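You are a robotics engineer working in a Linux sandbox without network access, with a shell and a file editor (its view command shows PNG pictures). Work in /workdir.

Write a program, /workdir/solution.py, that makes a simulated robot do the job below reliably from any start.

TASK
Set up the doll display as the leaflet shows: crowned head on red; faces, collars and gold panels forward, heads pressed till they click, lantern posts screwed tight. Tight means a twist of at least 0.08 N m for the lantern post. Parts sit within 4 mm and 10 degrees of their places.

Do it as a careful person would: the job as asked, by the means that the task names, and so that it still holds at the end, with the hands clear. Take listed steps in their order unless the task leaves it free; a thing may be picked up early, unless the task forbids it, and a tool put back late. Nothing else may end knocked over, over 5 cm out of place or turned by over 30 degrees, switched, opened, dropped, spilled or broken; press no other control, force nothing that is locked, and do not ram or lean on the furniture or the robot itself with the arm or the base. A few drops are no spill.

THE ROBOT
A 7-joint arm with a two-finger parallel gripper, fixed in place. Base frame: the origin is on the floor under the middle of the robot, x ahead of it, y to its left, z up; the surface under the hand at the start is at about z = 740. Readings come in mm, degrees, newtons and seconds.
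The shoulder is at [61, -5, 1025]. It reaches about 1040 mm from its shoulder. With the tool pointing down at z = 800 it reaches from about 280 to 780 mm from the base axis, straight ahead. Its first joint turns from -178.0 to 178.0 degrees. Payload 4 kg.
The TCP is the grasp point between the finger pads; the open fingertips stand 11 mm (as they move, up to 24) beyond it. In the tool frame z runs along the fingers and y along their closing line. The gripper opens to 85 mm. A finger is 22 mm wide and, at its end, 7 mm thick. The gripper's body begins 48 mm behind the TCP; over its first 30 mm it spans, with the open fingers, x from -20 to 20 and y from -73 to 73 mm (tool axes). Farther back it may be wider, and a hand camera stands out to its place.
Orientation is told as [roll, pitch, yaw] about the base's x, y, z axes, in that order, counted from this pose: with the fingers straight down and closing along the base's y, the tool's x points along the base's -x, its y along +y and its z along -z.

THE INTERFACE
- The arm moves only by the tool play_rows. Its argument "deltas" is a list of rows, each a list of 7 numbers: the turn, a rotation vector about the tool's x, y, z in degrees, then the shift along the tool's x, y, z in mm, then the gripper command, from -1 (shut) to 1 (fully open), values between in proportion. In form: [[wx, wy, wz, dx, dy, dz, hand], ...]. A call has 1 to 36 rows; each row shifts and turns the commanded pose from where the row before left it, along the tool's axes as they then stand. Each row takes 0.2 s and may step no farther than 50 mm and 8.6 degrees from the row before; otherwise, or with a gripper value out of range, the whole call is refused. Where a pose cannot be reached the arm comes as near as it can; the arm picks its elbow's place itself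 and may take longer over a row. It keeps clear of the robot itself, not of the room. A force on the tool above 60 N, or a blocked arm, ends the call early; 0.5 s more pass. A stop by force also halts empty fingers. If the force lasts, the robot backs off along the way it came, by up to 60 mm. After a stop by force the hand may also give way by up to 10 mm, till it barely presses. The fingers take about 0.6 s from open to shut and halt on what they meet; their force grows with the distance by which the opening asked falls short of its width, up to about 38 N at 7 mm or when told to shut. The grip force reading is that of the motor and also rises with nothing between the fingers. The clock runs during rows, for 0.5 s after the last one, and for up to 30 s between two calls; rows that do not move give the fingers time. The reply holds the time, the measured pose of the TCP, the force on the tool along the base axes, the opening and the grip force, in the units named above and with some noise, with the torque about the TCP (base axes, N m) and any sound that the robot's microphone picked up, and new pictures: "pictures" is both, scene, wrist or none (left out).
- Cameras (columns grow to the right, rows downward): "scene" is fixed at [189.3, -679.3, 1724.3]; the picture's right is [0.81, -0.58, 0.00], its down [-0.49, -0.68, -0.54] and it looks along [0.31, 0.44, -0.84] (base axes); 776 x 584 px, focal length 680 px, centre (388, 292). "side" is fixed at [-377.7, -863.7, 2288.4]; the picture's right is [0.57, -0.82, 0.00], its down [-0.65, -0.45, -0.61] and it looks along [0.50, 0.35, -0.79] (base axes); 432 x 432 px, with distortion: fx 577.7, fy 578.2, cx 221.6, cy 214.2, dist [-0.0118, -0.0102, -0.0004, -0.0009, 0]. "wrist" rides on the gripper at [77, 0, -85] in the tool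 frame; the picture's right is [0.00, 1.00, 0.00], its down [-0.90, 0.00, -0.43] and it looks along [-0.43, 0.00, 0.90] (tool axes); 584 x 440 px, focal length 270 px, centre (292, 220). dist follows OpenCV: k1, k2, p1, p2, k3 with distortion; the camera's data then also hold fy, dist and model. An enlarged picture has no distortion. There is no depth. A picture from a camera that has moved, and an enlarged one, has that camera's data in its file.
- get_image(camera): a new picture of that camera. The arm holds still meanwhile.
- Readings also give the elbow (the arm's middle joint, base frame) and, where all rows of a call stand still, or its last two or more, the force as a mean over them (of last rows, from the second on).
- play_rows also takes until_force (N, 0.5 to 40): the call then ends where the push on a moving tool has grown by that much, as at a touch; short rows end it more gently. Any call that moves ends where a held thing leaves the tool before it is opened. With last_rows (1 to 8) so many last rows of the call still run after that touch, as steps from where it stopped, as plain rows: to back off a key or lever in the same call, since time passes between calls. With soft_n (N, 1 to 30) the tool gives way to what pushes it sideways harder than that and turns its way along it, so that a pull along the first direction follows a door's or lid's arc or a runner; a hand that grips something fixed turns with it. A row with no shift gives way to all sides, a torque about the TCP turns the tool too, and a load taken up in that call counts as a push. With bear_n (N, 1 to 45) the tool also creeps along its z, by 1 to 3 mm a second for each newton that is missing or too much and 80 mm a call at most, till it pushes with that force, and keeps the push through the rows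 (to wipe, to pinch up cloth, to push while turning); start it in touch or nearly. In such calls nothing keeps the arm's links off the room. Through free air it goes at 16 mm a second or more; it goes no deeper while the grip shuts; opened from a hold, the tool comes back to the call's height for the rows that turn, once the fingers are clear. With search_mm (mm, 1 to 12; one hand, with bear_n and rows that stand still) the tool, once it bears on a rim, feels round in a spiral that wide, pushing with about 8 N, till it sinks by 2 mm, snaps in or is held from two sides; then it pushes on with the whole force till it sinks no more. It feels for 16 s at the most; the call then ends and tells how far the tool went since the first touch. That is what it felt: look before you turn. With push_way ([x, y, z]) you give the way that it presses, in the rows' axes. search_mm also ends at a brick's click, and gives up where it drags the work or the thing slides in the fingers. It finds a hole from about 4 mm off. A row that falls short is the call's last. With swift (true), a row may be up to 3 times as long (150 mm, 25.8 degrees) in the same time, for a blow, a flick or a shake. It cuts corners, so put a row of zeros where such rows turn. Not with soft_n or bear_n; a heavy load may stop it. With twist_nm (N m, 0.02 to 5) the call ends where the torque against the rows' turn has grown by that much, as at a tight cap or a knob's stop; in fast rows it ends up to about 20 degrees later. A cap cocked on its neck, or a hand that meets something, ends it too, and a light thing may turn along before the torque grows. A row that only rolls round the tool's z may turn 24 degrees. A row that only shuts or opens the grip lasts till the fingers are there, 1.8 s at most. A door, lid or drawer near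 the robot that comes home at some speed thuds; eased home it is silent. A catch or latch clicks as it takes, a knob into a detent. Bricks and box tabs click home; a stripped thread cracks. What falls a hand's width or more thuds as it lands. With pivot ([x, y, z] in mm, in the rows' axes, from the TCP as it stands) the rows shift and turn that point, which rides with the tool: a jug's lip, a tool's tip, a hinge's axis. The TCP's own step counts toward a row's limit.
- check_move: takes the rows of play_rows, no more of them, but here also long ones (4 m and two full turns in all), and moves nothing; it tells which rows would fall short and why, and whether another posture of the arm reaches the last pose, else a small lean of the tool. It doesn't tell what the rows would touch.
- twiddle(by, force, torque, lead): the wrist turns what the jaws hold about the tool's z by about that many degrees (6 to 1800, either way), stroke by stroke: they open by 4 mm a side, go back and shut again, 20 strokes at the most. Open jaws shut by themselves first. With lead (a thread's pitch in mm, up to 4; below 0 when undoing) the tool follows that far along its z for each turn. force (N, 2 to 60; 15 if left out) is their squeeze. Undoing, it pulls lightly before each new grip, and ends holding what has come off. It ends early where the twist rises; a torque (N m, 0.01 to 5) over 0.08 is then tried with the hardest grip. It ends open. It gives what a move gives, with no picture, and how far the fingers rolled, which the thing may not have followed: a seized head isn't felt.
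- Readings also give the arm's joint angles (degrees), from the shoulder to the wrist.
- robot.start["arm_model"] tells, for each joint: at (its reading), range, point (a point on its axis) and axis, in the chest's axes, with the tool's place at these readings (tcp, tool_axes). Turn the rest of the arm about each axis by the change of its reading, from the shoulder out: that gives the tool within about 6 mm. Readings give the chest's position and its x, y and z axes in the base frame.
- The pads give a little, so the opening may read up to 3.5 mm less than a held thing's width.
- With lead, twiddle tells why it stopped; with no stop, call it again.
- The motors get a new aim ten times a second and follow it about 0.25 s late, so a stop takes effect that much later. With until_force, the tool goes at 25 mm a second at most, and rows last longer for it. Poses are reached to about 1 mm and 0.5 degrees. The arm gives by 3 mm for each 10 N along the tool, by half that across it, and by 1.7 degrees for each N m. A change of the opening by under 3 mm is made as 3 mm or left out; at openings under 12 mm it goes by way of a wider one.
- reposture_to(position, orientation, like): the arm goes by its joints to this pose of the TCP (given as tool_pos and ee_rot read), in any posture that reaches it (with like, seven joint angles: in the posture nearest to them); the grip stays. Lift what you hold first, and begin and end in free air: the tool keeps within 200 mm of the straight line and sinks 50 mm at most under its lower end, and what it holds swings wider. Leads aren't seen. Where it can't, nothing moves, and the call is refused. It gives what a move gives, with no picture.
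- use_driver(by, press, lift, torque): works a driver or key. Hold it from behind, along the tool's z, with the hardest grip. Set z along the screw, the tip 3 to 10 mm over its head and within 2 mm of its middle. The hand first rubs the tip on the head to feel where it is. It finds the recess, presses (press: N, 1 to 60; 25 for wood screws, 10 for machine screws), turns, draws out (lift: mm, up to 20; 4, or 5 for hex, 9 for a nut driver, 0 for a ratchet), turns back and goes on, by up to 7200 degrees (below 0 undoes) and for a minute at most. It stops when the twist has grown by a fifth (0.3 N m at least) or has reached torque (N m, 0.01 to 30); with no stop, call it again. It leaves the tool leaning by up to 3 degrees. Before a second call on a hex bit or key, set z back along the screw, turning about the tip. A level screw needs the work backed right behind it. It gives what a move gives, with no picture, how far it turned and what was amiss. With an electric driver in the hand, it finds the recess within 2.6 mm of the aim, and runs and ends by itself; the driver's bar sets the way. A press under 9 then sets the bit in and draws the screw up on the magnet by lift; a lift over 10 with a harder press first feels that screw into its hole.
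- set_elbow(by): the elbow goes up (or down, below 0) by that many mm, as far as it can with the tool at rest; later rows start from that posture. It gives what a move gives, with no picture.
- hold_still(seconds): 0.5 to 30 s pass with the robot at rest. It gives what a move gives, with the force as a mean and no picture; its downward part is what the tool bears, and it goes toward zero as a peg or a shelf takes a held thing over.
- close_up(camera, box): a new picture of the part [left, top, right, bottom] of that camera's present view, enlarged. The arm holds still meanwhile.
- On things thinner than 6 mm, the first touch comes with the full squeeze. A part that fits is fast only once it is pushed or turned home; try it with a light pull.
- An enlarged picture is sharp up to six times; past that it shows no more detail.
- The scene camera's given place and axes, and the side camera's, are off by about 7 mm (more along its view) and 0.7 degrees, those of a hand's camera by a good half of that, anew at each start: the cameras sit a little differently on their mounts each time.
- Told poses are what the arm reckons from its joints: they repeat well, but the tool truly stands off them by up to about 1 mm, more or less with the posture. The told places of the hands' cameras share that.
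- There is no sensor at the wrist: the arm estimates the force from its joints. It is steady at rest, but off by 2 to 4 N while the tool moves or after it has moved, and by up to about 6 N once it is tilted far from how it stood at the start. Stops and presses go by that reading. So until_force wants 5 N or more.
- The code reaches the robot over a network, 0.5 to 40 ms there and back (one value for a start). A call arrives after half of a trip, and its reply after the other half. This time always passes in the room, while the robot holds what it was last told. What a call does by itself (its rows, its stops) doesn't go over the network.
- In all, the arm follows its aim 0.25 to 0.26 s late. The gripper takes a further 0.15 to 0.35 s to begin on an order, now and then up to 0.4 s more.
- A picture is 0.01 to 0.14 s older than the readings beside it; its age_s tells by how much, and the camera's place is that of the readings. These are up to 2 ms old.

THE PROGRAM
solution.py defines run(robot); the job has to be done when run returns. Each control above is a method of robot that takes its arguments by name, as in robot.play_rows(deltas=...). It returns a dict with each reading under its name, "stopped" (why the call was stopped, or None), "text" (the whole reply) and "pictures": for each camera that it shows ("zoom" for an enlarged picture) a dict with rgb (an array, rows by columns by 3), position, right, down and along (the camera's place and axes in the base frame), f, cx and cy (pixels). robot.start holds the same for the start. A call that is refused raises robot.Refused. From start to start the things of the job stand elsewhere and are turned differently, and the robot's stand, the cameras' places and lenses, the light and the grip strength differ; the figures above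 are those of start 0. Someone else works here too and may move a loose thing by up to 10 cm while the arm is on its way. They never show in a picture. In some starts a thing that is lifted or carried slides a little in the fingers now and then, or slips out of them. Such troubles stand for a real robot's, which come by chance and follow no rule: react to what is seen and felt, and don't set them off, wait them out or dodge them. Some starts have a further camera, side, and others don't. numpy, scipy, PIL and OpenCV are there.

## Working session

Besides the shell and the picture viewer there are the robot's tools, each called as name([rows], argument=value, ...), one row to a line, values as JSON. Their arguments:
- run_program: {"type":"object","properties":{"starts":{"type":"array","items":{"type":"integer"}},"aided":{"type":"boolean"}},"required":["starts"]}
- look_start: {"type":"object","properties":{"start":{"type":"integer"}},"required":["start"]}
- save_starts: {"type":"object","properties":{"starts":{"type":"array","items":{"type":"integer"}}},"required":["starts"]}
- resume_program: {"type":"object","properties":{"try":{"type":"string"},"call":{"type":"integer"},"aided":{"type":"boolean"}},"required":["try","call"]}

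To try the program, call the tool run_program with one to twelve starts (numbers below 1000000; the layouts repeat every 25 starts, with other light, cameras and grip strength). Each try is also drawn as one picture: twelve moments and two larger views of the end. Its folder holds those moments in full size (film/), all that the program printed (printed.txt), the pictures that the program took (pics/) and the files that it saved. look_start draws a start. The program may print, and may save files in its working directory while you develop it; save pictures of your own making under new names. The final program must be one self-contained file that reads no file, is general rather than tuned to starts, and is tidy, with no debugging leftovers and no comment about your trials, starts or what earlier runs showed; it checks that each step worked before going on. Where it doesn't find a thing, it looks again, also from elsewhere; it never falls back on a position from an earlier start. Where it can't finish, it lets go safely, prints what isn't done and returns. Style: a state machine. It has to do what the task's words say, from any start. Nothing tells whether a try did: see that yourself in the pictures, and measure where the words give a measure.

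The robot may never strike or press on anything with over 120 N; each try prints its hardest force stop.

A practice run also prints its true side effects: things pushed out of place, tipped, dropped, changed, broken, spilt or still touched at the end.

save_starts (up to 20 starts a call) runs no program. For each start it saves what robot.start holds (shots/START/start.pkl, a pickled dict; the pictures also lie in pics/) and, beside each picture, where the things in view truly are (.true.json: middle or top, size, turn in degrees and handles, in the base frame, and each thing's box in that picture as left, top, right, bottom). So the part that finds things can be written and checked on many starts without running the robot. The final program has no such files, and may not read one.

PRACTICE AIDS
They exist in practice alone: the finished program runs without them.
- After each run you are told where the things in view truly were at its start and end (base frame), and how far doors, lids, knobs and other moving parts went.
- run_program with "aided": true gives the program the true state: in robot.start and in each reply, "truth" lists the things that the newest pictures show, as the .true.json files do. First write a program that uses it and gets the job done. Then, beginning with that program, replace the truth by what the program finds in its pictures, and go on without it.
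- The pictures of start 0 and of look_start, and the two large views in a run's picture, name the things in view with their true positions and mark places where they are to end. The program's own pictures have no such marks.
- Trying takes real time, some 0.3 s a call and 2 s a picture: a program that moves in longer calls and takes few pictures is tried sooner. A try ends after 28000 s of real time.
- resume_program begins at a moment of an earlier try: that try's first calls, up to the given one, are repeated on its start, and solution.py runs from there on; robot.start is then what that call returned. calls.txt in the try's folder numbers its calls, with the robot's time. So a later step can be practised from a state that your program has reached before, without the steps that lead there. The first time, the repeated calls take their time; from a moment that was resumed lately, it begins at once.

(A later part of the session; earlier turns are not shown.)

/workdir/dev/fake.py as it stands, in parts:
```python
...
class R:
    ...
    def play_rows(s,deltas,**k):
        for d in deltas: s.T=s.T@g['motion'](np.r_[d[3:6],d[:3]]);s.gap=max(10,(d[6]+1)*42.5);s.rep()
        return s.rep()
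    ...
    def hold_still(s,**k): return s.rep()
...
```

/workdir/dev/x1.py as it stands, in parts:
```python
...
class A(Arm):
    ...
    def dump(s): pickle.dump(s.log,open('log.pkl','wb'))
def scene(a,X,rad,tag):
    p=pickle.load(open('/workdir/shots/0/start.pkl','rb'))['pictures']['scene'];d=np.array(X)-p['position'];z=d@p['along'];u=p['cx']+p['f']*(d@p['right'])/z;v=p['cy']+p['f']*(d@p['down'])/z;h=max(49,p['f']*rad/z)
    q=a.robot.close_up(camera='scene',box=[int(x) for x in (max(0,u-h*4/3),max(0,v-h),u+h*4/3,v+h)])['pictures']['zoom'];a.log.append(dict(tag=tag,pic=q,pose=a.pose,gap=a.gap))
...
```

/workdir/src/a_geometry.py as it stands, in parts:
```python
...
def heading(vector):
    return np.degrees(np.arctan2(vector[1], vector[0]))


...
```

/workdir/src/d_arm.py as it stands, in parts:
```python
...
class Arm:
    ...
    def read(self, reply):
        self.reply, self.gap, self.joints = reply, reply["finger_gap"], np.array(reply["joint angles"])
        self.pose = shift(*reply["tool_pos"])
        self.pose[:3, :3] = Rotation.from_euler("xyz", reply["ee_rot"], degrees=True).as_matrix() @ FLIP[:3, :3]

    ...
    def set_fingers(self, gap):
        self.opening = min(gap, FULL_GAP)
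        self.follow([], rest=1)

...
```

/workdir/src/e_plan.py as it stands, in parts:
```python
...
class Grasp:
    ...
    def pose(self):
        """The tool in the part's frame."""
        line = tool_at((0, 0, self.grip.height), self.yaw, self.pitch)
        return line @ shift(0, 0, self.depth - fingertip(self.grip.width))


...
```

```bash
cd /workdir; for f in mk.sh w0.py fit1.py x1.py e5.py e6.py e7.py e8.py fake.py showlog.py util.py sheet.py t3.py; do echo "### $f"; cat dev/$f; done
```

```text
### mk.sh
cd /workdir; cat src/a_geometry.py src/b_parts.py src/d_arm.py src/e_plan.py dev/w0.py dev/fit1.py dev/x1.py dev/$1.py > solution.py
### w0.py
# start-0 world from offline measurements
def lie(o,ax,face=None):
    z=unit(np.array(ax,float));y=unit(np.cross(UP,z)) if face is None else unit(np.cross(z,np.cross(-np.array(face,float),z)))
    T=shift(*o);T[:3,:3]=np.c_[np.cross(y,z),y,z];return T
def st(x,y,yaw=0,z=740.6): return shift(x,y,z)@turn('z',yaw)
W=dict(plinth=Thing(PLINTH,st(560.1,-23.45,-93.55,764.7)),block=Thing(BLOCK,st(593.8,-278.4)),rack=Thing(RACK,st(573.7,215.9,-90.8)),
 tub1=Thing(TUB,st(469.6,-244.7)),tub2=Thing(TUB,st(378.2,-287.5)),mat1=Thing(MAT,st(398.5,-146.5,-124.5)),mat2=Thing(MAT,st(372.2,175.5,-149)),
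 blue=Thing(BLUE_BODY,st(460.7,369.8,-107.5)),red=Thing(RED_BODY,st(611.2,369.5,-112)),globe1=Thing(GLOBE,st(340,-30.4)),globe2=Thing(GLOBE,st(742.2,-133.5)),
 pink=Thing(PINK_TREE,st(412.2,-50.2)),green=Thing(GREEN_TREE,st(640.2,-444.5)),
 post1=Thing(POST,lie([369.05,-406.02,753.1],[0.053,-1,-0.022])),post2=Thing(POST,lie(np.array([641.2,-353.5,752.2])-42*np.array([np.cos(np.radians(171)),np.sin(np.radians(171)),-0.022])*-1*-1,[np.cos(np.radians(171)),np.sin(np.radians(171)),-0.022])),
 crown=Thing(CROWNED_HEAD,lie([423.05,41.69,754.9],[-0.07,1,0.03],[-1,-0.07,0])),cap=Thing(CAPPED_HEAD,lie([436.18,-455.74,755.3],[0.53,0.85,-0.03],[-0.85,0.53,0])))
for i in range(3): W['panel%d'%i]=Thing(PANEL,W['rack'].pose@RACK_SLOTS[i])
for t in W.values(): t.pose=shift(0.5,-1.6,-0.2)@t.pose
### fit1.py
CAL=motion(np.array([-3.65,3.74,-8.05,0.23,-0.27,0.02]))
import sys;sys.path.insert(0,'/workdir/dev')
_s=open('/workdir/dev/meas.py').read();exec(_s[_s.index('np.set_printoptions'):])
from util import sheet
OVER=[]
def mkview(l):
    v=V(l['pic']);v.T=l['pose']@CAMERA@CAL;v.tool=l['pose'];v.gap=l['gap'];return v
def fingers(g):
    t=tip(g);return Shape([Box((22,9,60),'black',shift(0,s*(g/2+4.5+0.5),t-60)) for s in(-1,1)]+[Box((36,40,50),'black',shift(0,s*(g/2+20+3),t-37-50)) for s in(-1,1)])
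def refine(shape,pose,views,frame,sig,reaches=(12,8,6,4,3,2,2),others=(),tag=''):
    x=np.zeros(6);sig=np.array(sig,float)+1e-4
    at=lambda x:frame@motion(x)@inverse(frame)@pose
    for reach in reaches:
        H=np.diag(1/sig**2);g=-x/sig**2;P=at(x);rs=[];n=0
        for v in views:
            eye=v.T[:3,3];X,Tn=shape.edges(apply(inverse(P),eye));W=apply(P,X)
            ok,u,nn,b=find_edges(v,W,Tn@P[:3,:3].T,reach,3);ok&=apply(inverse(v.T),W)[:,2]>30
            for s,Q in [(fingers(v.gap),v.tool),*others]: ok&=~s.hides(apply(inverse(Q),W),apply(inverse(Q),eye))
            X,u,nn=X[ok],u[ok],nn[ok];p=v.proj(apply(P,X));r=np.sum((u-p)*nn,1)
            J=np.stack([np.sum((v.proj(apply(at(x+.01*e),X))-p)*nn,1)/.01 for e in np.eye(6)],1)
            w=1/(1+(r/(reach/4))**2)**2/4;H+=J.T@(J*w[:,None]);g+=J.T@(w*r);rs.append(r)
        x+=np.linalg.solve(H,g)
    print('   fit',tag,x.round(2),'sd',np.sqrt(np.diag(np.linalg.inv(H))).round(2),'res',np.median(abs(np.concatenate(rs))).round(2),len(np.concatenate(rs)))
    OVER.append((tag,overlay(views[0],shape,at(x),1.0)))
    return at(x)
def dump_over(): sheet([o[1] for o in OVER],'over.png',4,0.8,[o[0] for o in OVER])
def held(a,shape,rel,c,rad,tag,sig=(3,1,3,2,4,2),zoom=True):
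    P=a.pose@rel;X=apply(P,c);a.snap(tag,X,rad) if zoom else a.snap(tag)
    F=a.pose.copy();F[:3,3]=X
    return inverse(a.pose)@refine(shape,P,[mkview(a.log[-1])],F,sig,tag=tag)
def plinth(a,P,others=(),tag='plinth'):
    a.snap(tag);return refine(PLINTH_SHAPE,P,[mkview(a.log[-1])],P,(5,5,0,0,0,3),reaches=(5,4,3,2,2,1.5),others=others,tag=tag)
def toward(cur,goal,sym):
    "tool-consistent goal: spin goal about z to match cur"
    if sym: return goal
    R=goal[:3,:3].T@cur[:3,:3];return goal@turn('z',np.degrees(np.arctan2(R[1,0]-R[0,1],R[0,0]+R[1,1])))
### x1.py
import time,pickle
def tip(g): return fingertip(g)
class A(Arm):
    log=[]
    def snap(s,tag,X=None,rad=0):
        if X is None: p=s.robot.get_image(camera='wrist')['pictures']['wrist']
        else:
            L=apply(inverse(s.pose@CAMERA),X);u,v=269.5*L[:2]/L[2]+[292,220];h=max(37,269.5*rad/L[2])
            p=s.robot.close_up(camera='wrist',box=[int(x) for x in (max(0,u-h*4/3),max(0,v-h),min(584,u+h*4/3),min(440,v+h))])['pictures']['zoom']
        s.log.append(dict(tag=tag,pic=p,pose=s.pose,gap=s.gap,q=s.joints))
    def show(s,tag,target=None):
        r=s.reply
        print(tag,'t',r['clock'],'' if target is None else np.round(difference(s.pose,target),1),'F',r['contact_force'],'T',r['torque'],'gap',r['finger_gap'],'q3',r['joint angles'][2],'STOP '+str(r['stopped'])[:70] if r['stopped'] else '',[ (k,v) for k,v in r.items() if not k.startswith('stopped') and k not in ('text','clock','tool_pos','ee_rot','contact_force','torque','finger_gap','grasp_force','joint angles','elbow','chest position','chest axes','pictures','truth',"joints allow a turn about the tool's z of")])
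    def dump(s): pickle.dump(s.log,open('log.pkl','wb'))
def scene(a,X,rad,tag):
    p=pickle.load(open('/workdir/shots/0/start.pkl','rb'))['pictures']['scene'];d=np.array(X)-p['position'];z=d@p['along'];u=p['cx']+p['f']*(d@p['right'])/z;v=p['cy']+p['f']*(d@p['down'])/z;h=max(49,p['f']*rad/z)
    q=a.robot.close_up(camera='scene',box=[int(x) for x in (max(0,u-h*4/3),max(0,v-h),u+h*4/3,v+h)])['pictures']['zoom'];a.log.append(dict(tag=tag,pic=q,pose=a.pose,gap=a.gap))
def rad(k): return np.linalg.norm(k.shape.bounds[1]-k.shape.bounds[0])/2+4
def others(th): return [x for x in W.values() if x is not th]
def take(a,n,goals,look=True):
    th=W[n];k=th.kind;p=plan_transfer(th,goals,others(th));print('==',n,p.grasp.grip.width,round(p.grasp.yaw),p.grasp.pitch,p.grasp.depth,p.gaps)
    a.opening=p.gaps[0];a.follow(route(a.aim,raised(th.pose@p.grasp.pose,APPROACH),Obstacles(W.values()),max(a.gap,p.gaps[0])))
    if look:
        a.snap(n+' pre',th.centre,rad(k));F=shift(*th.centre)
        th.pose=refine(k.shape,th.pose,[mkview(a.log[-1])],F,(3,3,0,0,0,3 if k.period or lean(th.pose)>45 else 0),reaches=(16,12,8,6,4,3,2,2),tag=n+' pre')
    G=th.pose@p.grasp.pose;a.go(raised(G,20),stride=20);a.go(G,stride=5,until_force=8);a.show(' down',G);a.set_fingers(0);a.show(' grip');rel=inverse(a.pose)@th.pose
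    a.go(raised(a.aim,APPROACH),stride=25);return th,p,rel
def carry(a,n,th,p,rel,lead,host='plinth'):
    k=th.kind;H=W[host];seat=inverse(H.pose)@p.goal
    a.follow(route(a.aim,raised(p.goal@inverse(rel),lead+HOVER),Obstacles(others(th)),a.gap,Thing(k,rel)))
    a.snap(n+' host');H.pose=refine(H.kind.shape,H.pose,[mkview(a.log[-1])],H.pose,(5,5,0,0,0,3),reaches=(5,4,3,2,2,1.5),others=[(k.shape,a.pose@rel)]+[(t.kind.shape,t.pose) for t in others(th) if t is not H],tag=n+' host')
    g=np.array([0,0,p.grasp.grip.height]);P=a.pose@rel;a.snap(n+' held',apply(P,k.shape.bounds.mean(0)),rad(k));F=a.pose.copy();F[:3,3]=apply(P,g)
    rel=inverse(a.pose)@refine(k.shape,P,[mkview(a.log[-1])],F,(3,1,3,2,4,2),reaches=(16,12,8,6,4,3,2,2),tag=n+' held')
    goal=toward(a.pose@rel,H.pose@seat,k.period);return goal,goal@inverse(rel),rel
def insert(a,D,lead,force=7):
    a.go(raised(D,lead+3),stride=10);a.show(' above',raised(D,lead+3));a.go(raised(D,-4),stride=2.5,until_force=force);a.show(' ins',D)
def leave(a,th,goal,p):
    a.set_fingers(p.gaps[1]);a.go(raised(a.aim,APPROACH),stride=20);th.pose=goal
def save(a): a.dump();dump_over();pickle.dump({n:t.pose for n,t in W.items()},open('world.pkl','wb'))
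def restore(run):
    for n,P in pickle.load(open('/workdir/runs/%03d_start0/world.pkl'%run,'rb')).items(): W[n].pose=P
### e5.py
def run(robot):
    t0=time.time();a=Arm(robot);first(a);global PL
    try:
        S=post_shape()
        O=np.array([[0,0.9986,0.053,369.05],[0.022,0.053,-0.9984,-406.02],[-1,0,-0.022,753.1],[0,0,0,1]]);O[:3,:3]=Rotation.from_matrix(O[:3,:3]).as_matrix()
        ax=O[:3,2];c=O[:3,3]+40*ax
        G=tool(c,heading(ax),36)@shift(0,0,-19.5)
        H=pick(a,G,45,back=40,tag='post');rel=inverse(H)@O
        a.go(up(a.aim,60))
        rel=held(a,S,rel,[0,0,40],55,'post_held')
        # place: camera underneath, coming from the right-hand side
        best=None
        for yaw in range(0,360,10):
            D=PL@STUDS[1]@turn('z',yaw)@inverse(rel);q=posture(D)
            if q is not None and 20<q[4]<112 and abs(q[3])<110 and abs(q[5])<150 and D[1,2]>0.5: print(yaw,q.round(),D[:3,2].round(2));best=yaw if best is None or abs(q[5])<b5 else best;b5=abs(posture(PL@STUDS[1]@turn('z',best)@inverse(rel))[5])
        D=PL@STUDS[1]@turn('z',best)@inverse(rel)
        a.travel(up(D,110),8);a.go(up(D,40),tag='hover')
        PL=plinth(a,PL,[(S,a.pose@rel)]);rel=held(a,S,rel,[0,0,40],55,'post_hover');held(a,S,rel,[0,0,40],55,'post_hover wide',zoom=False)
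        D=PL@STUDS[1]@turn('z',best)@inverse(rel)
        a.go(up(D,16),sync=True,tag='above');r=a.go(up(D,-3),step=2,until_force=7,tag='ins');print('     vs D',difference(a.pose,D).round(1))
        look(a,apply(PL@STUDS[1],[0,0,40]),70,'scene post in')
        held(a,S,rel,[0,0,40],55,'post_in')
        a.grip(30);a.go(a.aim@shift(0,0,-50),tag='back');look(a,apply(PL@STUDS[1],[0,0,40]),70,'scene post free')
        a.snap('free',apply(PL@STUDS[1],[0,0,40]),60);P=PL@STUDS[1];P=refine(S,P@shift(0,0,5),[mkview(a.log[-1])],P,(.5,.5,5,3,3,0),tag='free')
        a.go(up(a.aim,80));a.hand=-1+2*35/85
        G=tool(apply(P,[0,0,64+24-8]),170);a.travel(up(G,70),5);a.go(G,step=10,until_force=8,tag='top')
        print('real',time.time()-t0)
    finally: a.dump();dump_over()
### e6.py
def run(robot):
    t0=time.time();a=A(robot);a.reposture(tool_at([520,-130,1000],170))
    try:
        th,p,rel=take(a,'post1',alike(POST,W['plinth'].pose@STUDS[1]))
        goal,D,rel=carry(a,'post1',th,p,rel,11.6);insert(a,D,11.6)
        goal=a.pose@rel;scene(a,goal[:3,3]+[0,0,40],70,'in');leave(a,th,goal,p);scene(a,goal[:3,3]+[0,0,40],70,'free')
        a.snap('free',th.centre,55);P=W['plinth'].pose@STUDS[1];th.pose=refine(POST.shape,toward(goal,P,0)@shift(0,0,goal[2,3]-P[2,3]),[mkview(a.log[-1])],P,(.5,.5,5,3,3,0),tag='free')
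        G=tool_at(apply(th.pose,[0,0,63+24-10]),165);a.opening=36
        a.follow(route(a.aim,raised(G,40),Obstacles(W.values()),40));a.snap('top',th.centre,50);a.go(G,stride=5,until_force=8);a.show('top',G)
        print('real',time.time()-t0)
    finally: save(a)
### e7.py
def run(robot):
    t0=time.time();a=A(robot);a.opening=36;th=W['post1']
    try:
        G=a.pose;a.go(raised(G,40));a.snap('host');H=W['plinth']
        H.pose=refine(H.kind.shape,H.pose,[mkview(a.log[-1])],H.pose,(5,5,0,0,0,3),reaches=(5,4,3,2,2,1.5))
        P=H.pose@STUDS[1];th.pose=raised(P,3.3)
        def meas(tag):
            a.snap(tag,th.centre,50);th.pose=refine(POST.shape,th.pose,[mkview(a.log[-1])],P,(1,1,5,3,3,0),tag=tag);print('  post in stud frame',difference(inverse(P)@th.pose,np.eye(4)))
        meas('top')
        G=tool_at(apply(th.pose,[0,0,63+24-10]),165);a.go(G,stride=10);a.show('top',G)
        a.read(robot.twiddle(by=360,force=15,torque=0.15,lead=1));a.aim=a.pose;a.show('tw',G);print(a.reply['text']);print('real',time.time()-t0)
        a.go(raised(a.pose,40));meas('after 1');a.go(raised(a.aim,-40))
        a.read(robot.twiddle(by=1440,force=15,torque=0.15,lead=1));a.aim=a.pose;a.show('tw',G);print('real',time.time()-t0)
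        a.go(raised(a.pose,40));meas('after 2')
    finally: save(a)
### e8.py
def run(robot):
    a=A(robot);a.opening=31.6;print([l for l in robot.start['text'].split('\n') if 'stop' in l or 'twist' in l or 'sound' in l])
    def tz(tag):
        r=a.reply;print(tag,'t',r['clock'],'yaw',round(heading(a.pose[:3,0]),1),'z',r['tool_pos'][2],'Tz',r['torque'][2],'F',r['contact_force'],'q7',r['joint angles'][6],'gap',r['finger_gap'],r['stopped'] and r['stopped'][:80],[(k,v) for k,v in r.items() if 'sound' in k or 'twist' in k])
    tz('start');a.set_fingers(0);tz('grip')
    for i in range(3): a.go(a.aim@turn('z',-5),sweep=2);tz('undo')
    a.go(a.aim@turn('z',-120),sweep=23);tz('undo fast')
    a.go(a.aim@turn('z',180),sweep=23,twist_nm=0.1);tz('fast')
    a.go(a.aim@turn('z',-60),sweep=23);tz('undo fast')
    a.go(a.aim@turn('z',90),sweep=4,twist_nm=0.1);tz('slow')
    for i in range(12): a.go(a.aim@turn('z',6),sweep=2);tz('more')
    a.set_fingers(32);tz('open');scene(a,a.pose[:3,3],150,'end');a.dump()
### fake.py
# kinematic stand-in for dry runs of experiments
import sys,runpy,pickle,numpy as np,os
from scipy.spatial.transform import Rotation as Ro
os.makedirs('/workdir/tmp/fake',exist_ok=True);os.chdir('/workdir/tmp/fake')
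M=runpy.run_path('/workdir/solution.py');g=M['run'].__globals__
class R:
    def __init__(s):
        s.start=pickle.load(open('/workdir/shots/0/start.pkl','rb'));s.gap=85;s.put(s.start['tool_pos'],s.start['ee_rot'])
    def put(s,p,e): s.T=g['shift'](*p);s.T[:3,:3]=Ro.from_euler('xyz',e,degrees=True).as_matrix()@g['FLIP'][:3,:3]
    def rep(s):
        q=g['posture'](s.T)
        if q is None: print('UNREACHABLE',s.T[:3,3]);q=np.zeros(6)
        return {'clock':0,'tool_pos':list(s.T[:3,3]),'ee_rot':list(Ro.from_matrix((s.T@g['FLIP'])[:3,:3]).as_euler('xyz',degrees=True)),'contact_force':0,'torque':0,'finger_gap':s.gap,'grasp_force':0,'joint angles':list(np.insert(q,2,0)),'stopped':None,'text':''}
    def play_rows(s,deltas,**k):
        for d in deltas: s.T=s.T@g['motion'](np.r_[d[3:6],d[:3]]);s.gap=max(10,(d[6]+1)*42.5);s.rep()
        return s.rep()
    def reposture_to(s,position,orientation,like=None): s.put(position,orientation);return s.rep()
    def twiddle(s,**k): return s.rep()
    def hold_still(s,**k): return s.rep()
    def get_image(s,camera): return {'pictures':{camera:s.start['pictures'][camera]}}
    def close_up(s,camera,box): return {'pictures':{'zoom':s.start['pictures'][camera]}}
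g['refine']=lambda shape,pose,*a,**k:pose;g['dump_over']=lambda:0;g['A'].show=lambda *a:0
M['run'](R())
### showlog.py
import sys;sys.path.insert(0,'/workdir/dev')
from util import *
L=pickle.load(open(glob.glob('/workdir/runs/%03d_*'%int(sys.argv[1]))[0]+'/log.pkl','rb'))
L=[l for l in L if len(sys.argv)<5 or any(k in l['tag'] for k in sys.argv[4:])]
sheet([cv2.resize(l['pic']['rgb'][:,:,::-1].copy(),(584,440),interpolation=cv2.INTER_AREA) for l in L],'/workdir/tmp/a.png',int(sys.argv[2]),float(sys.argv[3]),[l['tag'] for l in L])
### util.py
import json,cv2,numpy as np,sys,pickle,glob,os
sys.path.insert(0,'/workdir/dev')
from sheet import sheet
def load(f):
    f=f[:-4] if f.endswith('.png') else f
    p=json.load(open(f+'.json'))
    for k in ('position','right','down','along'): p[k]=np.array(p[k])
    p['rgb']=cv2.imread(f+'.png')[:,:,::-1].copy()
    return p
def truth(i):
    return json.load(open(f'/workdir/shots/{i%25}/pics/000_scene.true.json'))['things']
def save(f,rgb): cv2.imwrite(f,np.ascontiguousarray(rgb[:,:,::-1]))
### sheet.py
import sys,cv2,numpy as np
def sheet(files,out,cols,scale=1.0,labels=None):
    ims=[cv2.imread(f) if isinstance(f,str) else f for f in files]
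    ims=[cv2.resize(i,None,fx=scale,fy=scale,interpolation=cv2.INTER_AREA if scale<1 else cv2.INTER_CUBIC) for i in ims]
    h=max(i.shape[0] for i in ims);w=max(i.shape[1] for i in ims)
    rows=(len(ims)+cols-1)//cols
    S=np.zeros((rows*h,cols*w,3),np.uint8)
    for k,i in enumerate(ims):
        r,c=divmod(k,cols);S[r*h:r*h+i.shape[0],c*w:c*w+i.shape[1]]=i
        if labels: cv2.putText(S,str(labels[k]),(c*w+4,r*h+16),0,0.5,(0,255,255),1,cv2.LINE_AA)
    cv2.imwrite(out,S)
if __name__=='__main__':
    sheet(sys.argv[4:],sys.argv[1],int(sys.argv[2]),float(sys.argv[3]),[f.split('/')[-1][:-4] for f in sys.argv[4:]])
### t3.py
for f in ('src/a_geometry','src/b_parts','src/d_arm','src/e_plan','dev/w0','dev/fit1','dev/x1'): exec(open('/workdir/'+f+'.py').read())
for i in range(0,25,3):
    st=pickle.load(open(f'shots/{i}/start.pkl','rb'));a=Arm(type('R',(),dict(start=st)));v=V(st['pictures']['wrist']);print(i,difference(inverse(a.pose@CAMERA)@v.told,np.eye(4)),v.f,a.pose[:3,3],a.joints,'post',posture(a.pose).round())
L6=pickle.load(open('/workdir/runs/006_start0/log.pkl','rb'));L7=pickle.load(open('/workdir/runs/007_start0/log.pkl','rb'));L11=pickle.load(open('/workdir/runs/011_start0/log.pkl','rb'))
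for l in L6: l['pose']=shift(*l['p']);l['pose'][:3,:3]=l['R']
Ls=[l for l in L6+L7+L11 if l['tag'] in('plinth','cal','post1 host')]
A_=[];
for l in Ls: print(difference(V(l['pic']).told,l['pose']@CAMERA),l['pose'][:3,3])
Vs=[mkview(l) for l in Ls];x=np.r_[-3.4,3.6,-8.6,.16,-.32,0,561,-25,764,0,0,-93.55]
for reach in (6,4,3,2,2):
    obs=[]
    P=shift(*x[6:9])@turn('z',x[11])@turn('x',x[9])@turn('y',x[10])
    for v in Vs:
        v.T=v.tool@CAMERA@motion(x[:6]);eye=v.T[:3,3];X,Tn=PLINTH.shape.edges(apply(inverse(P),eye));Wd=apply(P,X);ok,u,n,b=find_edges(v,Wd,Tn@P[:3,:3].T,reach)
        ok&=~fingers(v.gap).hides(apply(inverse(v.tool),Wd),apply(inverse(v.tool),eye));obs.append((X[ok],u[ok],n[ok]))
    def res(x): 
        P=shift(*x[6:9])@turn('z',x[11])@turn('x',x[9])@turn('y',x[10])
        return np.concatenate([np.sum((v.proj(apply(P,X),v.tool@CAMERA@motion(x[:6]))-u)*n,1) for v,(X,u,n) in zip(Vs,obs)])
    x=least_squares(res,x,loss='cauchy',f_scale=reach/4).x
print(x)
for v in Vs:
    v.T=v.tool@CAMERA@motion(x[:6]);refine(PLINTH.shape,P,[v],shift(*P[:3,3]),(5,5,3,0,0,3),reaches=(3,2,2,1.5))
```

View /workdir/start0/pics/000_scene.png

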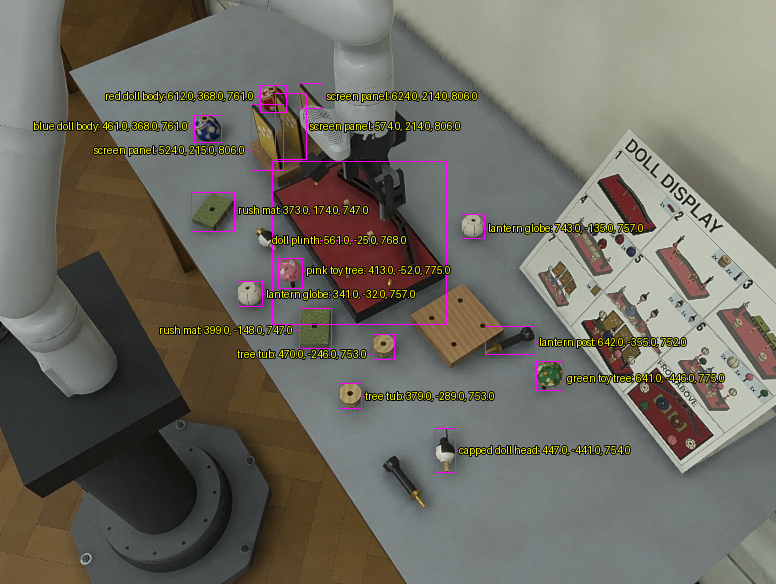

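```bash
cd /workdir; cat runs/013_start0/printed.txt | cut -c1-260; cat runs/012_start0/calls.txt | tail -12 | cut -c1-200; cat dev/meas.py
```

```text
[]
start t 132.7 yaw 144.4 z 846.5 Tz -0.02 F [-1.0, -1.0, 0.2] q7 -162.5 gap 31.6 None []
grip t 134.0 yaw 144.4 z 846.6 Tz -0.01 F [-1.0, -1.0, 0.2] q7 -162.5 gap 21.6 None []
undo t 135.1 yaw 149.3 z 846.6 Tz -0.14 F [-1.4, -0.9, 1.2] q7 -158.3 gap 21.6 None []
undo t 136.2 yaw 154.2 z 846.6 Tz -0.2 F [-1.0, -1.5, 0.2] q7 -154.1 gap 21.6 None []
undo t 137.3 yaw 159.2 z 846.6 Tz -0.19 F [-0.2, -1.6, -0.4] q7 -149.8 gap 21.6 None []
undo fast t 139.2 yaw -80.3 z 846.9 Tz -0.07 F [-2.1, 0.5, 1.5] q7 -85.7 gap 21.6 None []
Traceback (most recent call last):
  File "solution.py", line 874, in run
    a.go(a.aim@turn('z',180),sweep=23,twist_nm=0.1);tz('fast')
    ~~~~^^^^^^^^^^^^^^^^^^^^^^^^^^^^^^^^^^^^^^^^^^^
  File "solution.py", line 586, in go
    return self.follow([pose], **options)
           ~~~~~~~~~~~^^^^^^^^^^^^^^^^^^^
  File "solution.py", line 579, in follow
    raise Trouble("a pose was out of reach")
<run_path>.Trouble: a pose was out of reach
20 34.3 s play_rows
21 35.0 s play_rows
22 35.0 s get_image
23 35.4 s close_up
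24 36.8 s play_rows
25 59.0 s twiddle
26 60.2 s play_rows
27 60.3 s close_up
28 61.0 s play_rows
29 132.7 s twiddle
30 133.9 s play_rows
31 133.9 s close_up
# dev: shape measuring with free parameters
import sys;sys.path.insert(0,'/workdir/dev')
from util import *
exec(open('/workdir/src/a_geometry.py').read())
np.set_printoptions(precision=2,suppress=True,linewidth=160)
def campose(p):
    T=np.eye(4);T[:3,:3]=Rotation.from_matrix(np.c_[p['right'],p['down'],p['along']]).as_matrix();T[:3,3]=p['position'];return T
class V:
    def __init__(s,p,gap=85):
        s.rgb=p['rgb'];s.told=campose(p);s.T=s.told;s.f=p['f'];s.c=np.array([p['cx'],p['cy']])-0.5;s.gap=gap
        s.sm=cv2.GaussianBlur(s.rgb.astype(np.float32),(0,0),0.8)
    def proj(s,X,T=None,fs=1):
        L=apply(inverse(s.T if T is None else T),X);return s.c+fs*s.f*L[...,:2]/L[...,2:]
    def ray(s,u,v): return s.T[:3,:3]@np.array([(u-s.c[0])/s.f,(v-s.c[1])/s.f,1])
    def plane(s,u,v,z): d=s.ray(u,v);return s.T[:3,3]+d*(z-s.T[2,3])/d[2]
def find_edges(v,X,Tn,reach,minc=3.0):
    u=v.proj(X);t=unit(v.proj(X+0.1*Tn)-u);n=np.c_[-t[:,1],t[:,0]]
    k=int(np.ceil(reach))+2
    o=np.arange(-k,k+0.1,0.5)
    prof=0
    for a in (-1.5,0,1.5):
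        g=(u[:,None]+a*t[:,None]+o[None,:,None]*n[:,None]).astype(np.float32)
        prof=prof+cv2.remap(v.sm,g[...,0],g[...,1],cv2.INTER_CUBIC,borderMode=cv2.BORDER_REPLICATE)/3
    gr=np.linalg.norm(prof[:,2:]-prof[:,:-2],axis=-1);o=o[1:-1]
    pk=(gr[:,1:-1]>=gr[:,:-2])&(gr[:,1:-1]>gr[:,2:])
    sc=pk*np.sqrt(gr[:,1:-1])*np.exp(-0.5*(o[1:-1]/reach*1.5)**2)
    j=sc.argmax(1)+1;i=np.arange(len(j))
    a,b,c=gr[i,j-1],gr[i,j],gr[i,j+1]
    off=o[j]+0.25*(a-c)/np.minimum(a-2*b+c,-1e-6)
    H,W=v.rgb.shape[:2]
    ok=(sc.max(1)>0)&(b>minc)&(abs(off)<reach)&(u>3).all(1)&(u[:,0]<W-4)&(u[:,1]<H-4)
    return ok,u+off[:,None]*n,n,b
def overlay(v,shape,pose,scale=1.5,box=None):
    X,Tn=shape.edges(apply(inverse(pose),v.T[:3,3]));u=v.proj(apply(pose,X))
    im=cv2.resize(v.rgb[:,:,::-1],None,fx=scale,fy=scale,interpolation=cv2.INTER_CUBIC).copy()
    for p in ((u+0.5)*scale-0.5):
        if abs(p).max()<5000: cv2.circle(im,tuple(np.round(p*16).astype(int)),12,(255,255,0),-1,cv2.LINE_AA,4)
    if box=='auto':
        lo=np.maximum((u.min(0)*scale-15).astype(int),0);hi=(u.max(0)*scale+15).astype(int);im=im[lo[1]:hi[1],lo[0]:hi[0]]
    return im
def rectangle(width, depth, pose):
    return outline(apply(pose, [(x * width / 2, y * depth / 2, 0) for x, y in ((-1, -1), (1, -1), (1, 1), (-1, 1))]),1e-6)
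def circle(radius, pose):
    angles = np.linspace(0, 2 * np.pi, 60, endpoint=False)
    spokes = np.c_[np.cos(angles), np.sin(angles), 0 * angles]
    return apply(pose, radius * spokes), np.cross(UP, spokes) @ pose[:3, :3].T
```

```bash
cd /workdir; cat > dev/e8.py <<'EOF'
def run(robot):
    a=A(robot);a.opening=31.6
    def tz(tag):
        r=a.reply;print(tag,'t',r['clock'],'yaw',round(heading(a.pose[:3,0]),1),'z',r['tool_pos'][2],'Tz',r['torque'][2],'F',r['contact_force'],'q7',r['joint angles'][6],'gap',r['finger_gap'],r['stopped'] and r['stopped'][:120],[(k,v) for k,v in r.items() if 'sound' in k or 'twist' in k])
    def roll(deg,per,**k):
        n=int(np.ceil(abs(deg)/per));a.read(robot.play_rows(deltas=[[0,0,deg/n,0,0,0,float(2*a.opening/85-1)]]*n,**k));a.aim=a.pose
    tz('start');a.set_fingers(0);tz('grip')
    roll(-120,23);tz('undo fast')
    roll(-60,23);tz('undo fast')
    roll(60,23,twist_nm=0.1);tz('fast free')
    roll(150,23,twist_nm=0.1);tz('fast');print(a.reply['text'])
    roll(-90,23);tz('undo fast')
    roll(140,8,twist_nm=0.1);tz('mid')
    roll(-60,23);tz('undo fast')
    roll(100,3,twist_nm=0.1);tz('slow')
    a.set_fingers(32);tz('open');roll(-120,23);tz('back');a.set_fingers(0);tz('grip')
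    for i in range(14): roll(6,2);tz('more')
    a.set_fingers(32);tz('open');scene(a,a.pose[:3,3],150,'end');a.dump()
EOF
sh dev/mk.sh e8
```

```text
(no output)
```

resume_program(try="012_start0", call=29)

```text
start 0: the program ran to its end; ended at 167 s after 28 calls; force stops 0; side effects: none; picture: runs/014_start0/film.png
truly, at the start (base frame, mm): doll plinth middle [561.0, -25.0, 768.0], turned -93.0 degrees; screen panel middle [524.0, 215.0, 806.0], turned -91.0 degrees; screen panel middle [574.0, 214.0, 806.0], turned -91.0 degrees; screen panel middle [624.0, 214.0, 806.0], turned -91.0 degrees; rush mat middle [399.0, -148.0, 747.0], turned -124.0 degrees; blue doll body middle [461.0, 368.0, 761.0], turned -108.0 degrees; tree tub middle [470.0, -246.0, 753.0], turned -126.0 degrees; green toy tree middle [641.0, -446.0, 775.0], turned 40.0 degrees; lantern globe middle [743.0, -135.0, 757.0], turned 59.0 degrees; rush mat middle [373.0, 174.0, 747.0], turned -149.0 degrees; red doll body middle [612.0, 368.0, 761.0], turned -112.0 degrees; tree tub middle [379.0, -289.0, 753.0], turned -85.0 degrees; pink toy tree middle [413.0, -52.0, 775.0], turned 61.0 degrees; lantern globe middle [341.0, -32.0, 757.0], turned -2.0 degrees; capped doll head middle [447.0, -441.0, 754.0], turned 18.0 degrees; lantern post middle [642.0, -355.0, 752.0], turned 171.0 degrees
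truly, at the end (base frame, mm): doll plinth middle [561.0, -25.0, 768.0], turned -94.0 degrees; screen panel middle [524.0, 215.0, 806.0], turned -91.0 degrees; screen panel middle [574.0, 214.0, 806.0], turned -91.0 degrees; screen panel middle [624.0, 214.0, 806.0], turned -91.0 degrees; rush mat middle [399.0, -148.0, 747.0], turned -124.0 degrees; blue doll body middle [461.0, 368.0, 761.0], turned -108.0 degrees; tree tub middle [470.0, -246.0, 753.0], turned -126.0 degrees; green toy tree middle [641.0, -446.0, 775.0], turned 40.0 degrees; lantern globe middle [743.0, -135.0, 757.0], turned 59.0 degrees; rush mat middle [373.0, 174.0, 747.0], turned -149.0 degrees; red doll body middle [612.0, 368.0, 761.0], turned -112.0 degrees; tree tub middle [379.0, -289.0, 753.0], turned -85.0 degrees; pink toy tree middle [413.0, -52.0, 775.0], turned 61.0 degrees; lantern globe middle [341.0, -32.0, 757.0], turned -2.0 degrees; capped doll head middle [447.0, -441.0, 754.0], turned 18.0 degrees; lantern post middle [642.0, -355.0, 752.0], turned 171.0 degrees
0.8]
torque: [0.32, -0.28, -0.07]
finger_gap: 21.2
grasp_force: 37.9
joint angles: [17.6, 54.9, 68.2, 91.8, -54.1, 71.4, -167.3]
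elbow: [394.0, 95.7, 1261.9]
joints allow a turn about the tool's z of: [10.0, -360.0]
chest position: [-0.1, 0.0, 1024.7]
chest axes: [[1.0, 0.0, 0.0], [0.0, 1.0, 0.0], [0.0, 0.0, 1.0]]
stopped in row 7: the torque grew by the amount asked; the commanded pose is now the measured one
undo fast t 142.5 yaw -138.4 z 846.6 Tz -0.21 F [-0.5, -0.1, 0.6] q7 -117.4 gap 21.2 None []
mid t 144.1 yaw -165.3 z 846.5 Tz -0.09 F [-0.8, -0.6, 0.3] q7 -139.1 gap 21.2 stopped in row 4: the torque grew by the amount asked; the commanded pose is now the measured one []
undo fast t 145.3 yaw -104.8 z 846.7 Tz -0.26 F [-1.5, 0.3, 2.2] q7 -107.9 gap 21.2 None []
slow t 146.3 yaw -108.3 z 846.7 Tz -0.15 F [-0.9, 1.0, 0.7] q7 -110.5 gap 21.2 stopped in row 3: the torque grew by the amount asked; the commanded pose is now the measured one []
open t 147.2 yaw -108.3 z 846.7 Tz -0.14 F [-1.1, 0.8, 0.9] q7 -110.5 gap 31.6 None []
back t 149.4 yaw 11.8 z 846.8 Tz -0.07 F [-0.3, -0.6, 0.0] q7 -18.0 gap 31.6 None []
grip t 150.5 yaw 11.8 z 846.8 Tz -0.09 F [-0.4, -0.7, 0.5] q7 -18.0 gap 21.2 None []
more t 151.6 yaw 5.4 z 846.7 Tz -0.24 F [-1.3, -2.0, 0.8] q7 -23.9 gap 21.2 None []
more t 152.7 yaw -0.3 z 846.7 Tz -0.11 F [0.1, -1.0, 2.6] q7 -29.2 gap 21.2 None []
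more t 153.8 yaw -6.2 z 846.7 Tz -0.11 F [-1.2, -0.6, 0.5] q7 -35.0 gap 21.2 None []
more t 155.0 yaw -12.5 z 846.7 Tz -0.13 F [-1.1, -1.0, 0.9] q7 -40.7 gap 21.2 None []
more t 156.1 yaw -18.2 z 846.7 Tz -0.17 F [-1.3, -1.0, 0.2] q7 -46.3 gap 21.2 None []
more t 157.2 yaw -24.4 z 846.7 Tz -0.17 F [-0.4, -0.5, 0.7] q7 -51.7 gap 21.2 None []
more t 158.3 yaw -30.3 z 846.6 Tz -0.23 F [0.4, -1.3, 0.7] q7 -57.1 gap 21.2 None []
more t 159.4 yaw -36.3 z 846.6 Tz -0.1 F [-0.6, -1.2, 1.2] q7 -63.0 gap 21.2 None []
more t 160.5 yaw -42.2 z 846.6 Tz -0.25 F [-1.4, -1.7, 1.3] q7 -68.3 gap 21.2 None []
more t 161.6 yaw -48.3 z 846.6 Tz -0.15 F [-1.2, -1.2, 0.5] q7 -73.7 gap 21.2 None []
more t 162.7 yaw -54.5 z 846.6 Tz -0.07 F [-0.4, -0.4, 1.2] q7 -79.9 gap 21.2 None []
more t 163.8 yaw -60.5 z 846.6 Tz -0.13 F [-1.3, -1.8, -0.1] q7 -85.2 gap 21.2 None []
more t 164.9 yaw -66.5 z 846.5 Tz -0.1 F [-0.2, -0.8, -0.3] q7 -90.4 gap 21.2 None []
more t 166.0 yaw -72.4 z 846.5 Tz -0.09 F [-0.8, -0.9, 1.1] q7 -95.5 gap 21.2 None []
open t 167.1 yaw -72.4 z 846.5 Tz -0.09 F [-1.4, -1.1, 1.0] q7 -95.5 gap 32.5 None []
```

```bash
cd /workdir; head -24 runs/014_start0/printed.txt | cut -c1-240; cat runs/012_start0/printed.txt | cut -c1-400
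```

```text
start t 132.7 yaw 144.4 z 846.5 Tz -0.02 F [-1.0, -1.0, 0.2] q7 -162.5 gap 31.6 None []
grip t 134.0 yaw 144.4 z 846.6 Tz -0.01 F [-1.0, -1.0, 0.2] q7 -162.5 gap 21.6 None []
undo fast t 135.9 yaw -95.4 z 846.9 Tz -0.28 F [-1.4, 0.3, 3.1] q7 -98.3 gap 21.6 None []
undo fast t 137.1 yaw -35.6 z 847.3 Tz -0.1 F [-0.7, 0.0, 1.1] q7 -62.3 gap 21.2 None []
fast free t 138.3 yaw -96.0 z 847.0 Tz -0.07 F [-2.0, -1.3, 4.8] q7 -98.6 gap 21.2 None []
fast t 140.8 yaw 131.5 z 846.4 Tz -0.07 F [-2.6, -2.0, -0.8] q7 -167.3 gap 21.2 stopped in row 7: the torque grew by the amount asked; the commanded pose is now the measured one []
clock: 140.8
tool_pos: [544.4, -158.0, 846.4]
ee_rot: [0.8, 0.0, -48.5]
contact_force: [-2.6, -2.0, -0.8]
torque: [0.32, -0.28, -0.07]
finger_gap: 21.2
grasp_force: 37.9
joint angles: [17.6, 54.9, 68.2, 91.8, -54.1, 71.4, -167.3]
elbow: [394.0, 95.7, 1261.9]
joints allow a turn about the tool's z of: [10.0, -360.0]
chest position: [-0.1, 0.0, 1024.7]
chest axes: [[1.0, 0.0, 0.0], [0.0, 1.0, 0.0], [0.0, 0.0, 1.0]]
stopped in row 7: the torque grew by the amount asked; the commanded pose is now the measured one
undo fast t 142.5 yaw -138.4 z 846.6 Tz -0.21 F [-0.5, -0.1, 0.6] q7 -117.4 gap 21.2 None []
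mid t 144.1 yaw -165.3 z 846.5 Tz -0.09 F [-0.8, -0.6, 0.3] q7 -139.1 gap 21.2 stopped in row 4: the torque grew by the amount asked; the commanded pose is now the measured one []
undo fast t 145.3 yaw -104.8 z 846.7 Tz -0.26 F [-1.5, 0.3, 2.2] q7 -107.9 gap 21.2 None []
slow t 146.3 yaw -108.3 z 846.7 Tz -0.15 F [-0.9, 1.0, 0.7] q7 -110.5 gap 21.2 stopped in row 3: the torque grew by the amount asked; the commanded pose is now the measured one []
open t 147.2 yaw -108.3 z 846.7 Tz -0.14 F [-1.1, 0.8, 0.9] q7 -110.5 gap 31.6 None []
   fit  [-0.14 -0.7  -0.    0.   -0.    0.02] sd [0.09 0.08 0.   0.   0.   0.06] res 0.25 1570
   fit top [-0.06  0.76  3.37 -0.45  0.05 -0.  ] sd [0.11 0.26 0.77 0.2  0.1  0.  ] res 0.53 374
  post in stud frame [-0.05  0.78  6.67 -0.45  0.05 -0.  ]
top t 36.8 [-0.2 -0.2  0.1 -0.1  0.   0.2] F [-1.6, -0.9, 1.7] T [0.1, -0.47, 0.04] gap 35.6 q3 0.1  []
tw t 59.0 [ -1.5   0.5  -1.   -0.3   0.2 179.8] F [-0.7, -1.5, -0.4] T [0.21, -0.28, -0.11] gap 31.6 q3 48.2  [('mean force', [-0.69, -1.38, -0.49]), ('fingers rolled', 360.0), ('strokes', 3)]
clock: 59.0
tool_pos: [543.6, -156.7, 847.2]
ee_rot: [-0.1, -0.2, -15.2]
contact_force: [-0.7, -1.5, -0.4]
mean force: [-0.69, -1.38, -0.49]
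torque: [0.21, -0.28, -0.11]
finger_gap: 31.6
grasp_force: 0.3
joint angles: [10.0, 45.6, 48.2, 91.5, -37.9, 60.1, -146.1]
elbow: [361.0, 45.0, 1316.0]
chest position: [-0.1, 0.0, 1024.7]
chest axes: [[1.0, 0.0, 0.0], [0.0, 1.0, 0.0], [0.0, 0.0, 1.0]]
fingers rolled: 360.0
strokes: 3
real 25.650126218795776
   fit after 1 [ 0.01 -1.01 -2.86 -1.53  0.12  0.  ] sd [0.15 0.4  1.39 0.34 0.13 0.  ] res 0.6 223
  post in stud frame [-0.02 -0.05  3.79 -1.98  0.16 -0.  ]
tw t 132.7 [ -1.3  -0.1  -1.6  -0.4  -0.8 159.4] F [-1.0, -1.0, 0.2] T [0.18, -0.29, -0.02] gap 31.6 q3 53.6  [('mean force', [-1.04, -1.07, 0.05]), ('fingers rolled', 920.0), ('strokes', 6)]
real 115.99159622192383
   fit after 2 [ 0.16 -0.6  -1.81 -0.97  0.09  0.  ] sd [0.22 0.36 1.38 0.32 0.2  0.  ] res 0.6 212
  post in stud frame [ 0.14 -0.59  1.98 -2.95  0.25 -0.  ]
```

```bash
cd /workdir; cat > dev/e8.py <<'EOF'
def run(robot):
    a=A(robot);a.opening=31.6
    def tz(tag):
        r=a.reply;print(tag,'t',r['clock'],'yaw',round(heading(a.pose[:3,0]),1),'z',r['tool_pos'][2],'T',r['torque'],'F',r['contact_force'],'q7',r['joint angles'][6],'gap',r['finger_gap'],r['grasp_force'],r['stopped'] and r['stopped'][:60],[l for l in r['text'].split('\n') if 'sound' in l or 'hear' in l or 'crack' in l])
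    def roll(deg,per,rest=0,**k):
        n=int(np.ceil(abs(deg)/per));h=float(2*a.opening/85-1);a.read(robot.play_rows(deltas=[[0,0,deg/n,0,0,0,h]]*n+[[0]*6+[h]]*rest,**k));a.aim=a.pose
    tz('start');roll(-200,23);tz('back')
    for i in range(3): a.read(robot.hold_still(seconds=1));tz('still')
    a.set_fingers(20);tz('grip')
    for i in range(10): roll(4,2,3);tz('light')
    roll(40,8);tz('light')
    a.set_fingers(32);tz('open');roll(-80,23);tz('back');a.set_fingers(0);tz('grip')
    for i in range(10): roll(4,2,3);tz('hard')
    for i in range(4): roll(30,8);tz('hard')
    a.set_fingers(32);tz('open');scene(a,a.pose[:3,3],150,'end');a.dump()
EOF
sh dev/mk.sh e8
```

```text
(no output)
```

resume_program(try="012_start0", call=29)

```text
start 0: the program ran to its end; ended at 183 s after 35 calls; force stops 0; side effects: none; picture: runs/015_start0/film.png
truly, at the start (base frame, mm): doll plinth middle [561.0, -25.0, 768.0], turned -93.0 degrees; screen panel middle [524.0, 215.0, 806.0], turned -91.0 degrees; screen panel middle [574.0, 214.0, 806.0], turned -91.0 degrees; screen panel middle [624.0, 214.0, 806.0], turned -91.0 degrees; rush mat middle [399.0, -148.0, 747.0], turned -124.0 degrees; blue doll body middle [461.0, 368.0, 761.0], turned -108.0 degrees; tree tub middle [470.0, -246.0, 753.0], turned -126.0 degrees; green toy tree middle [641.0, -446.0, 775.0], turned 40.0 degrees; lantern globe middle [743.0, -135.0, 757.0], turned 59.0 degrees; rush mat middle [373.0, 174.0, 747.0], turned -149.0 degrees; red doll body middle [612.0, 368.0, 761.0], turned -112.0 degrees; tree tub middle [379.0, -289.0, 753.0], turned -85.0 degrees; pink toy tree middle [413.0, -52.0, 775.0], turned 61.0 degrees; lantern globe middle [341.0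, -32.0, 757.0], turned -2.0 degrees; capped doll head middle [447.0, -441.0, 754.0], turned 18.0 degrees; lantern post middle [642.0, -355.0, 752.0], turned 171.0 degrees
truly, at the end (base frame, mm): doll plinth middle [560.0, -25.0, 768.0], turned -94.0 degrees; screen panel middle [524.0, 215.0, 806.0], turned -91.0 degrees; screen panel middle [574.0, 214.0, 806.0], turned -91.0 degrees; screen panel middle [624.0, 214.0, 806.0], turned -91.0 degrees; rush mat middle [399.0, -148.0, 747.0], turned -124.0 degrees; blue doll body middle [461.0, 368.0, 761.0], turned -108.0 degrees; tree tub middle [470.0, -246.0, 753.0], turned -126.0 degrees; green toy tree middle [641.0, -446.0, 775.0], turned 40.0 degrees; lantern globe middle [743.0, -135.0, 757.0], turned 59.0 degrees; rush mat middle [373.0, 174.0, 747.0], turned -149.0 degrees; red doll body middle [612.0, 368.0, 761.0], turned -112.0 degrees; tree tub middle [379.0, -289.0, 753.0], turned -85.0 degrees; pink toy tree middle [413.0, -52.0, 775.0], turned 61.0 degrees; lantern globe middle [341.0, -32.0, 757.0], turned -2.0 degrees; capped doll head middle [447.0, -441.0, 754.0], turned 18.0 degrees; lantern post middle [642.0, -355.0, 752.0], turned 171.0 degrees
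.5 z 845.6 T [0.15, -0.27, -0.12] F [-1.0, -0.9, 0.5] q7 -56.2 gap 21.2 3.7 None []
light t 151.6 yaw -43.5 z 845.6 T [0.26, -0.24, -0.13] F [-0.3, -1.2, -0.6] q7 -60.5 gap 21.2 4.3 None []
light t 153.1 yaw -47.7 z 845.6 T [0.18, -0.27, -0.04] F [-0.9, 0.0, 0.4] q7 -64.0 gap 21.2 3.7 None []
light t 154.6 yaw -51.6 z 845.6 T [0.05, -0.34, -0.12] F [-1.3, 0.4, 0.1] q7 -67.2 gap 21.2 3.4 None []
light t 156.1 yaw -55.6 z 845.6 T [0.11, -0.31, -0.13] F [-1.2, -0.9, 0.4] q7 -70.6 gap 21.2 3.4 None []
light t 157.6 yaw -95.8 z 845.4 T [0.17, -0.38, -0.24] F [-2.0, -1.4, 1.4] q7 -104.2 gap 21.6 3.9 None []
open t 158.7 yaw -95.8 z 845.5 T [0.14, -0.35, -0.22] F [-1.9, -1.5, 1.5] q7 -104.2 gap 32.0 0.1 None []
back t 160.6 yaw -15.8 z 845.6 T [0.1, -0.38, -0.17] F [-1.7, -0.5, 0.0] q7 -38.9 gap 32.0 0.0 None []
grip t 161.7 yaw -15.8 z 845.8 T [0.13, -0.46, -0.22] F [-2.3, -1.3, -0.1] q7 -38.9 gap 20.8 37.9 None []
hard t 163.2 yaw -19.6 z 845.8 T [-0.08, -0.33, -0.11] F [-1.4, 0.4, 0.0] q7 -42.2 gap 20.8 38.1 None []
hard t 164.7 yaw -23.8 z 845.8 T [0.22, -0.29, -0.04] F [-0.8, -1.0, -0.7] q7 -45.8 gap 20.8 37.7 None []
hard t 166.2 yaw -27.5 z 845.8 T [0.13, -0.43, -0.02] F [-2.0, -0.5, -1.5] q7 -49.1 gap 20.8 37.7 None []
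hard t 167.8 yaw -31.7 z 845.8 T [0.22, -0.22, -0.05] F [-0.7, -1.4, 0.0] q7 -52.7 gap 20.8 38.1 None []
hard t 169.3 yaw -35.8 z 845.8 T [0.33, -0.32, -0.09] F [-0.6, -2.1, 1.0] q7 -56.2 gap 20.8 38.0 None []
hard t 170.8 yaw -39.8 z 845.7 T [0.28, -0.53, -0.06] F [-2.1, -1.4, 0.9] q7 -60.2 gap 20.8 37.8 None []
hard t 172.3 yaw -43.7 z 845.7 T [0.3, -0.3, -0.2] F [-1.2, -1.3, 0.8] q7 -63.5 gap 20.8 37.6 None []
hard t 173.8 yaw -47.7 z 845.7 T [0.04, -0.22, -0.17] F [-1.1, -0.4, 0.8] q7 -67.0 gap 20.8 38.1 None []
hard t 175.3 yaw -51.6 z 845.7 T [0.09, -0.55, -0.2] F [-2.1, -0.7, -0.3] q7 -70.2 gap 20.8 37.7 None []
hard t 176.8 yaw -55.7 z 845.7 T [0.4, -0.41, -0.13] F [-1.6, -1.8, 0.6] q7 -74.3 gap 20.8 38.0 None []
hard t 178.1 yaw -85.7 z 845.8 T [0.17, -0.47, 0.04] F [-1.3, -1.0, -0.1] q7 -100.4 gap 20.8 37.8 None []
hard t 179.4 yaw -115.3 z 845.6 T [0.09, -0.22, 0.19] F [-0.4, -0.3, 0.2] q7 -125.2 gap 20.8 37.3 None []
hard t 180.7 yaw -145.4 z 845.4 T [0.09, -0.19, 0.16] F [-0.7, -1.5, 0.0] q7 -150.6 gap 21.2 37.7 None []
hard t 182.0 yaw -175.2 z 845.2 T [0.34, -0.47, 0.33] F [-2.6, -2.2, 1.0] q7 -169.5 gap 21.2 38.1 None []
open t 183.1 yaw -175.7 z 845.9 T [0.17, -0.3, -0.13] F [-2.3, -0.6, 0.7] q7 -170.0 gap 32.5 0.2 None []
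```

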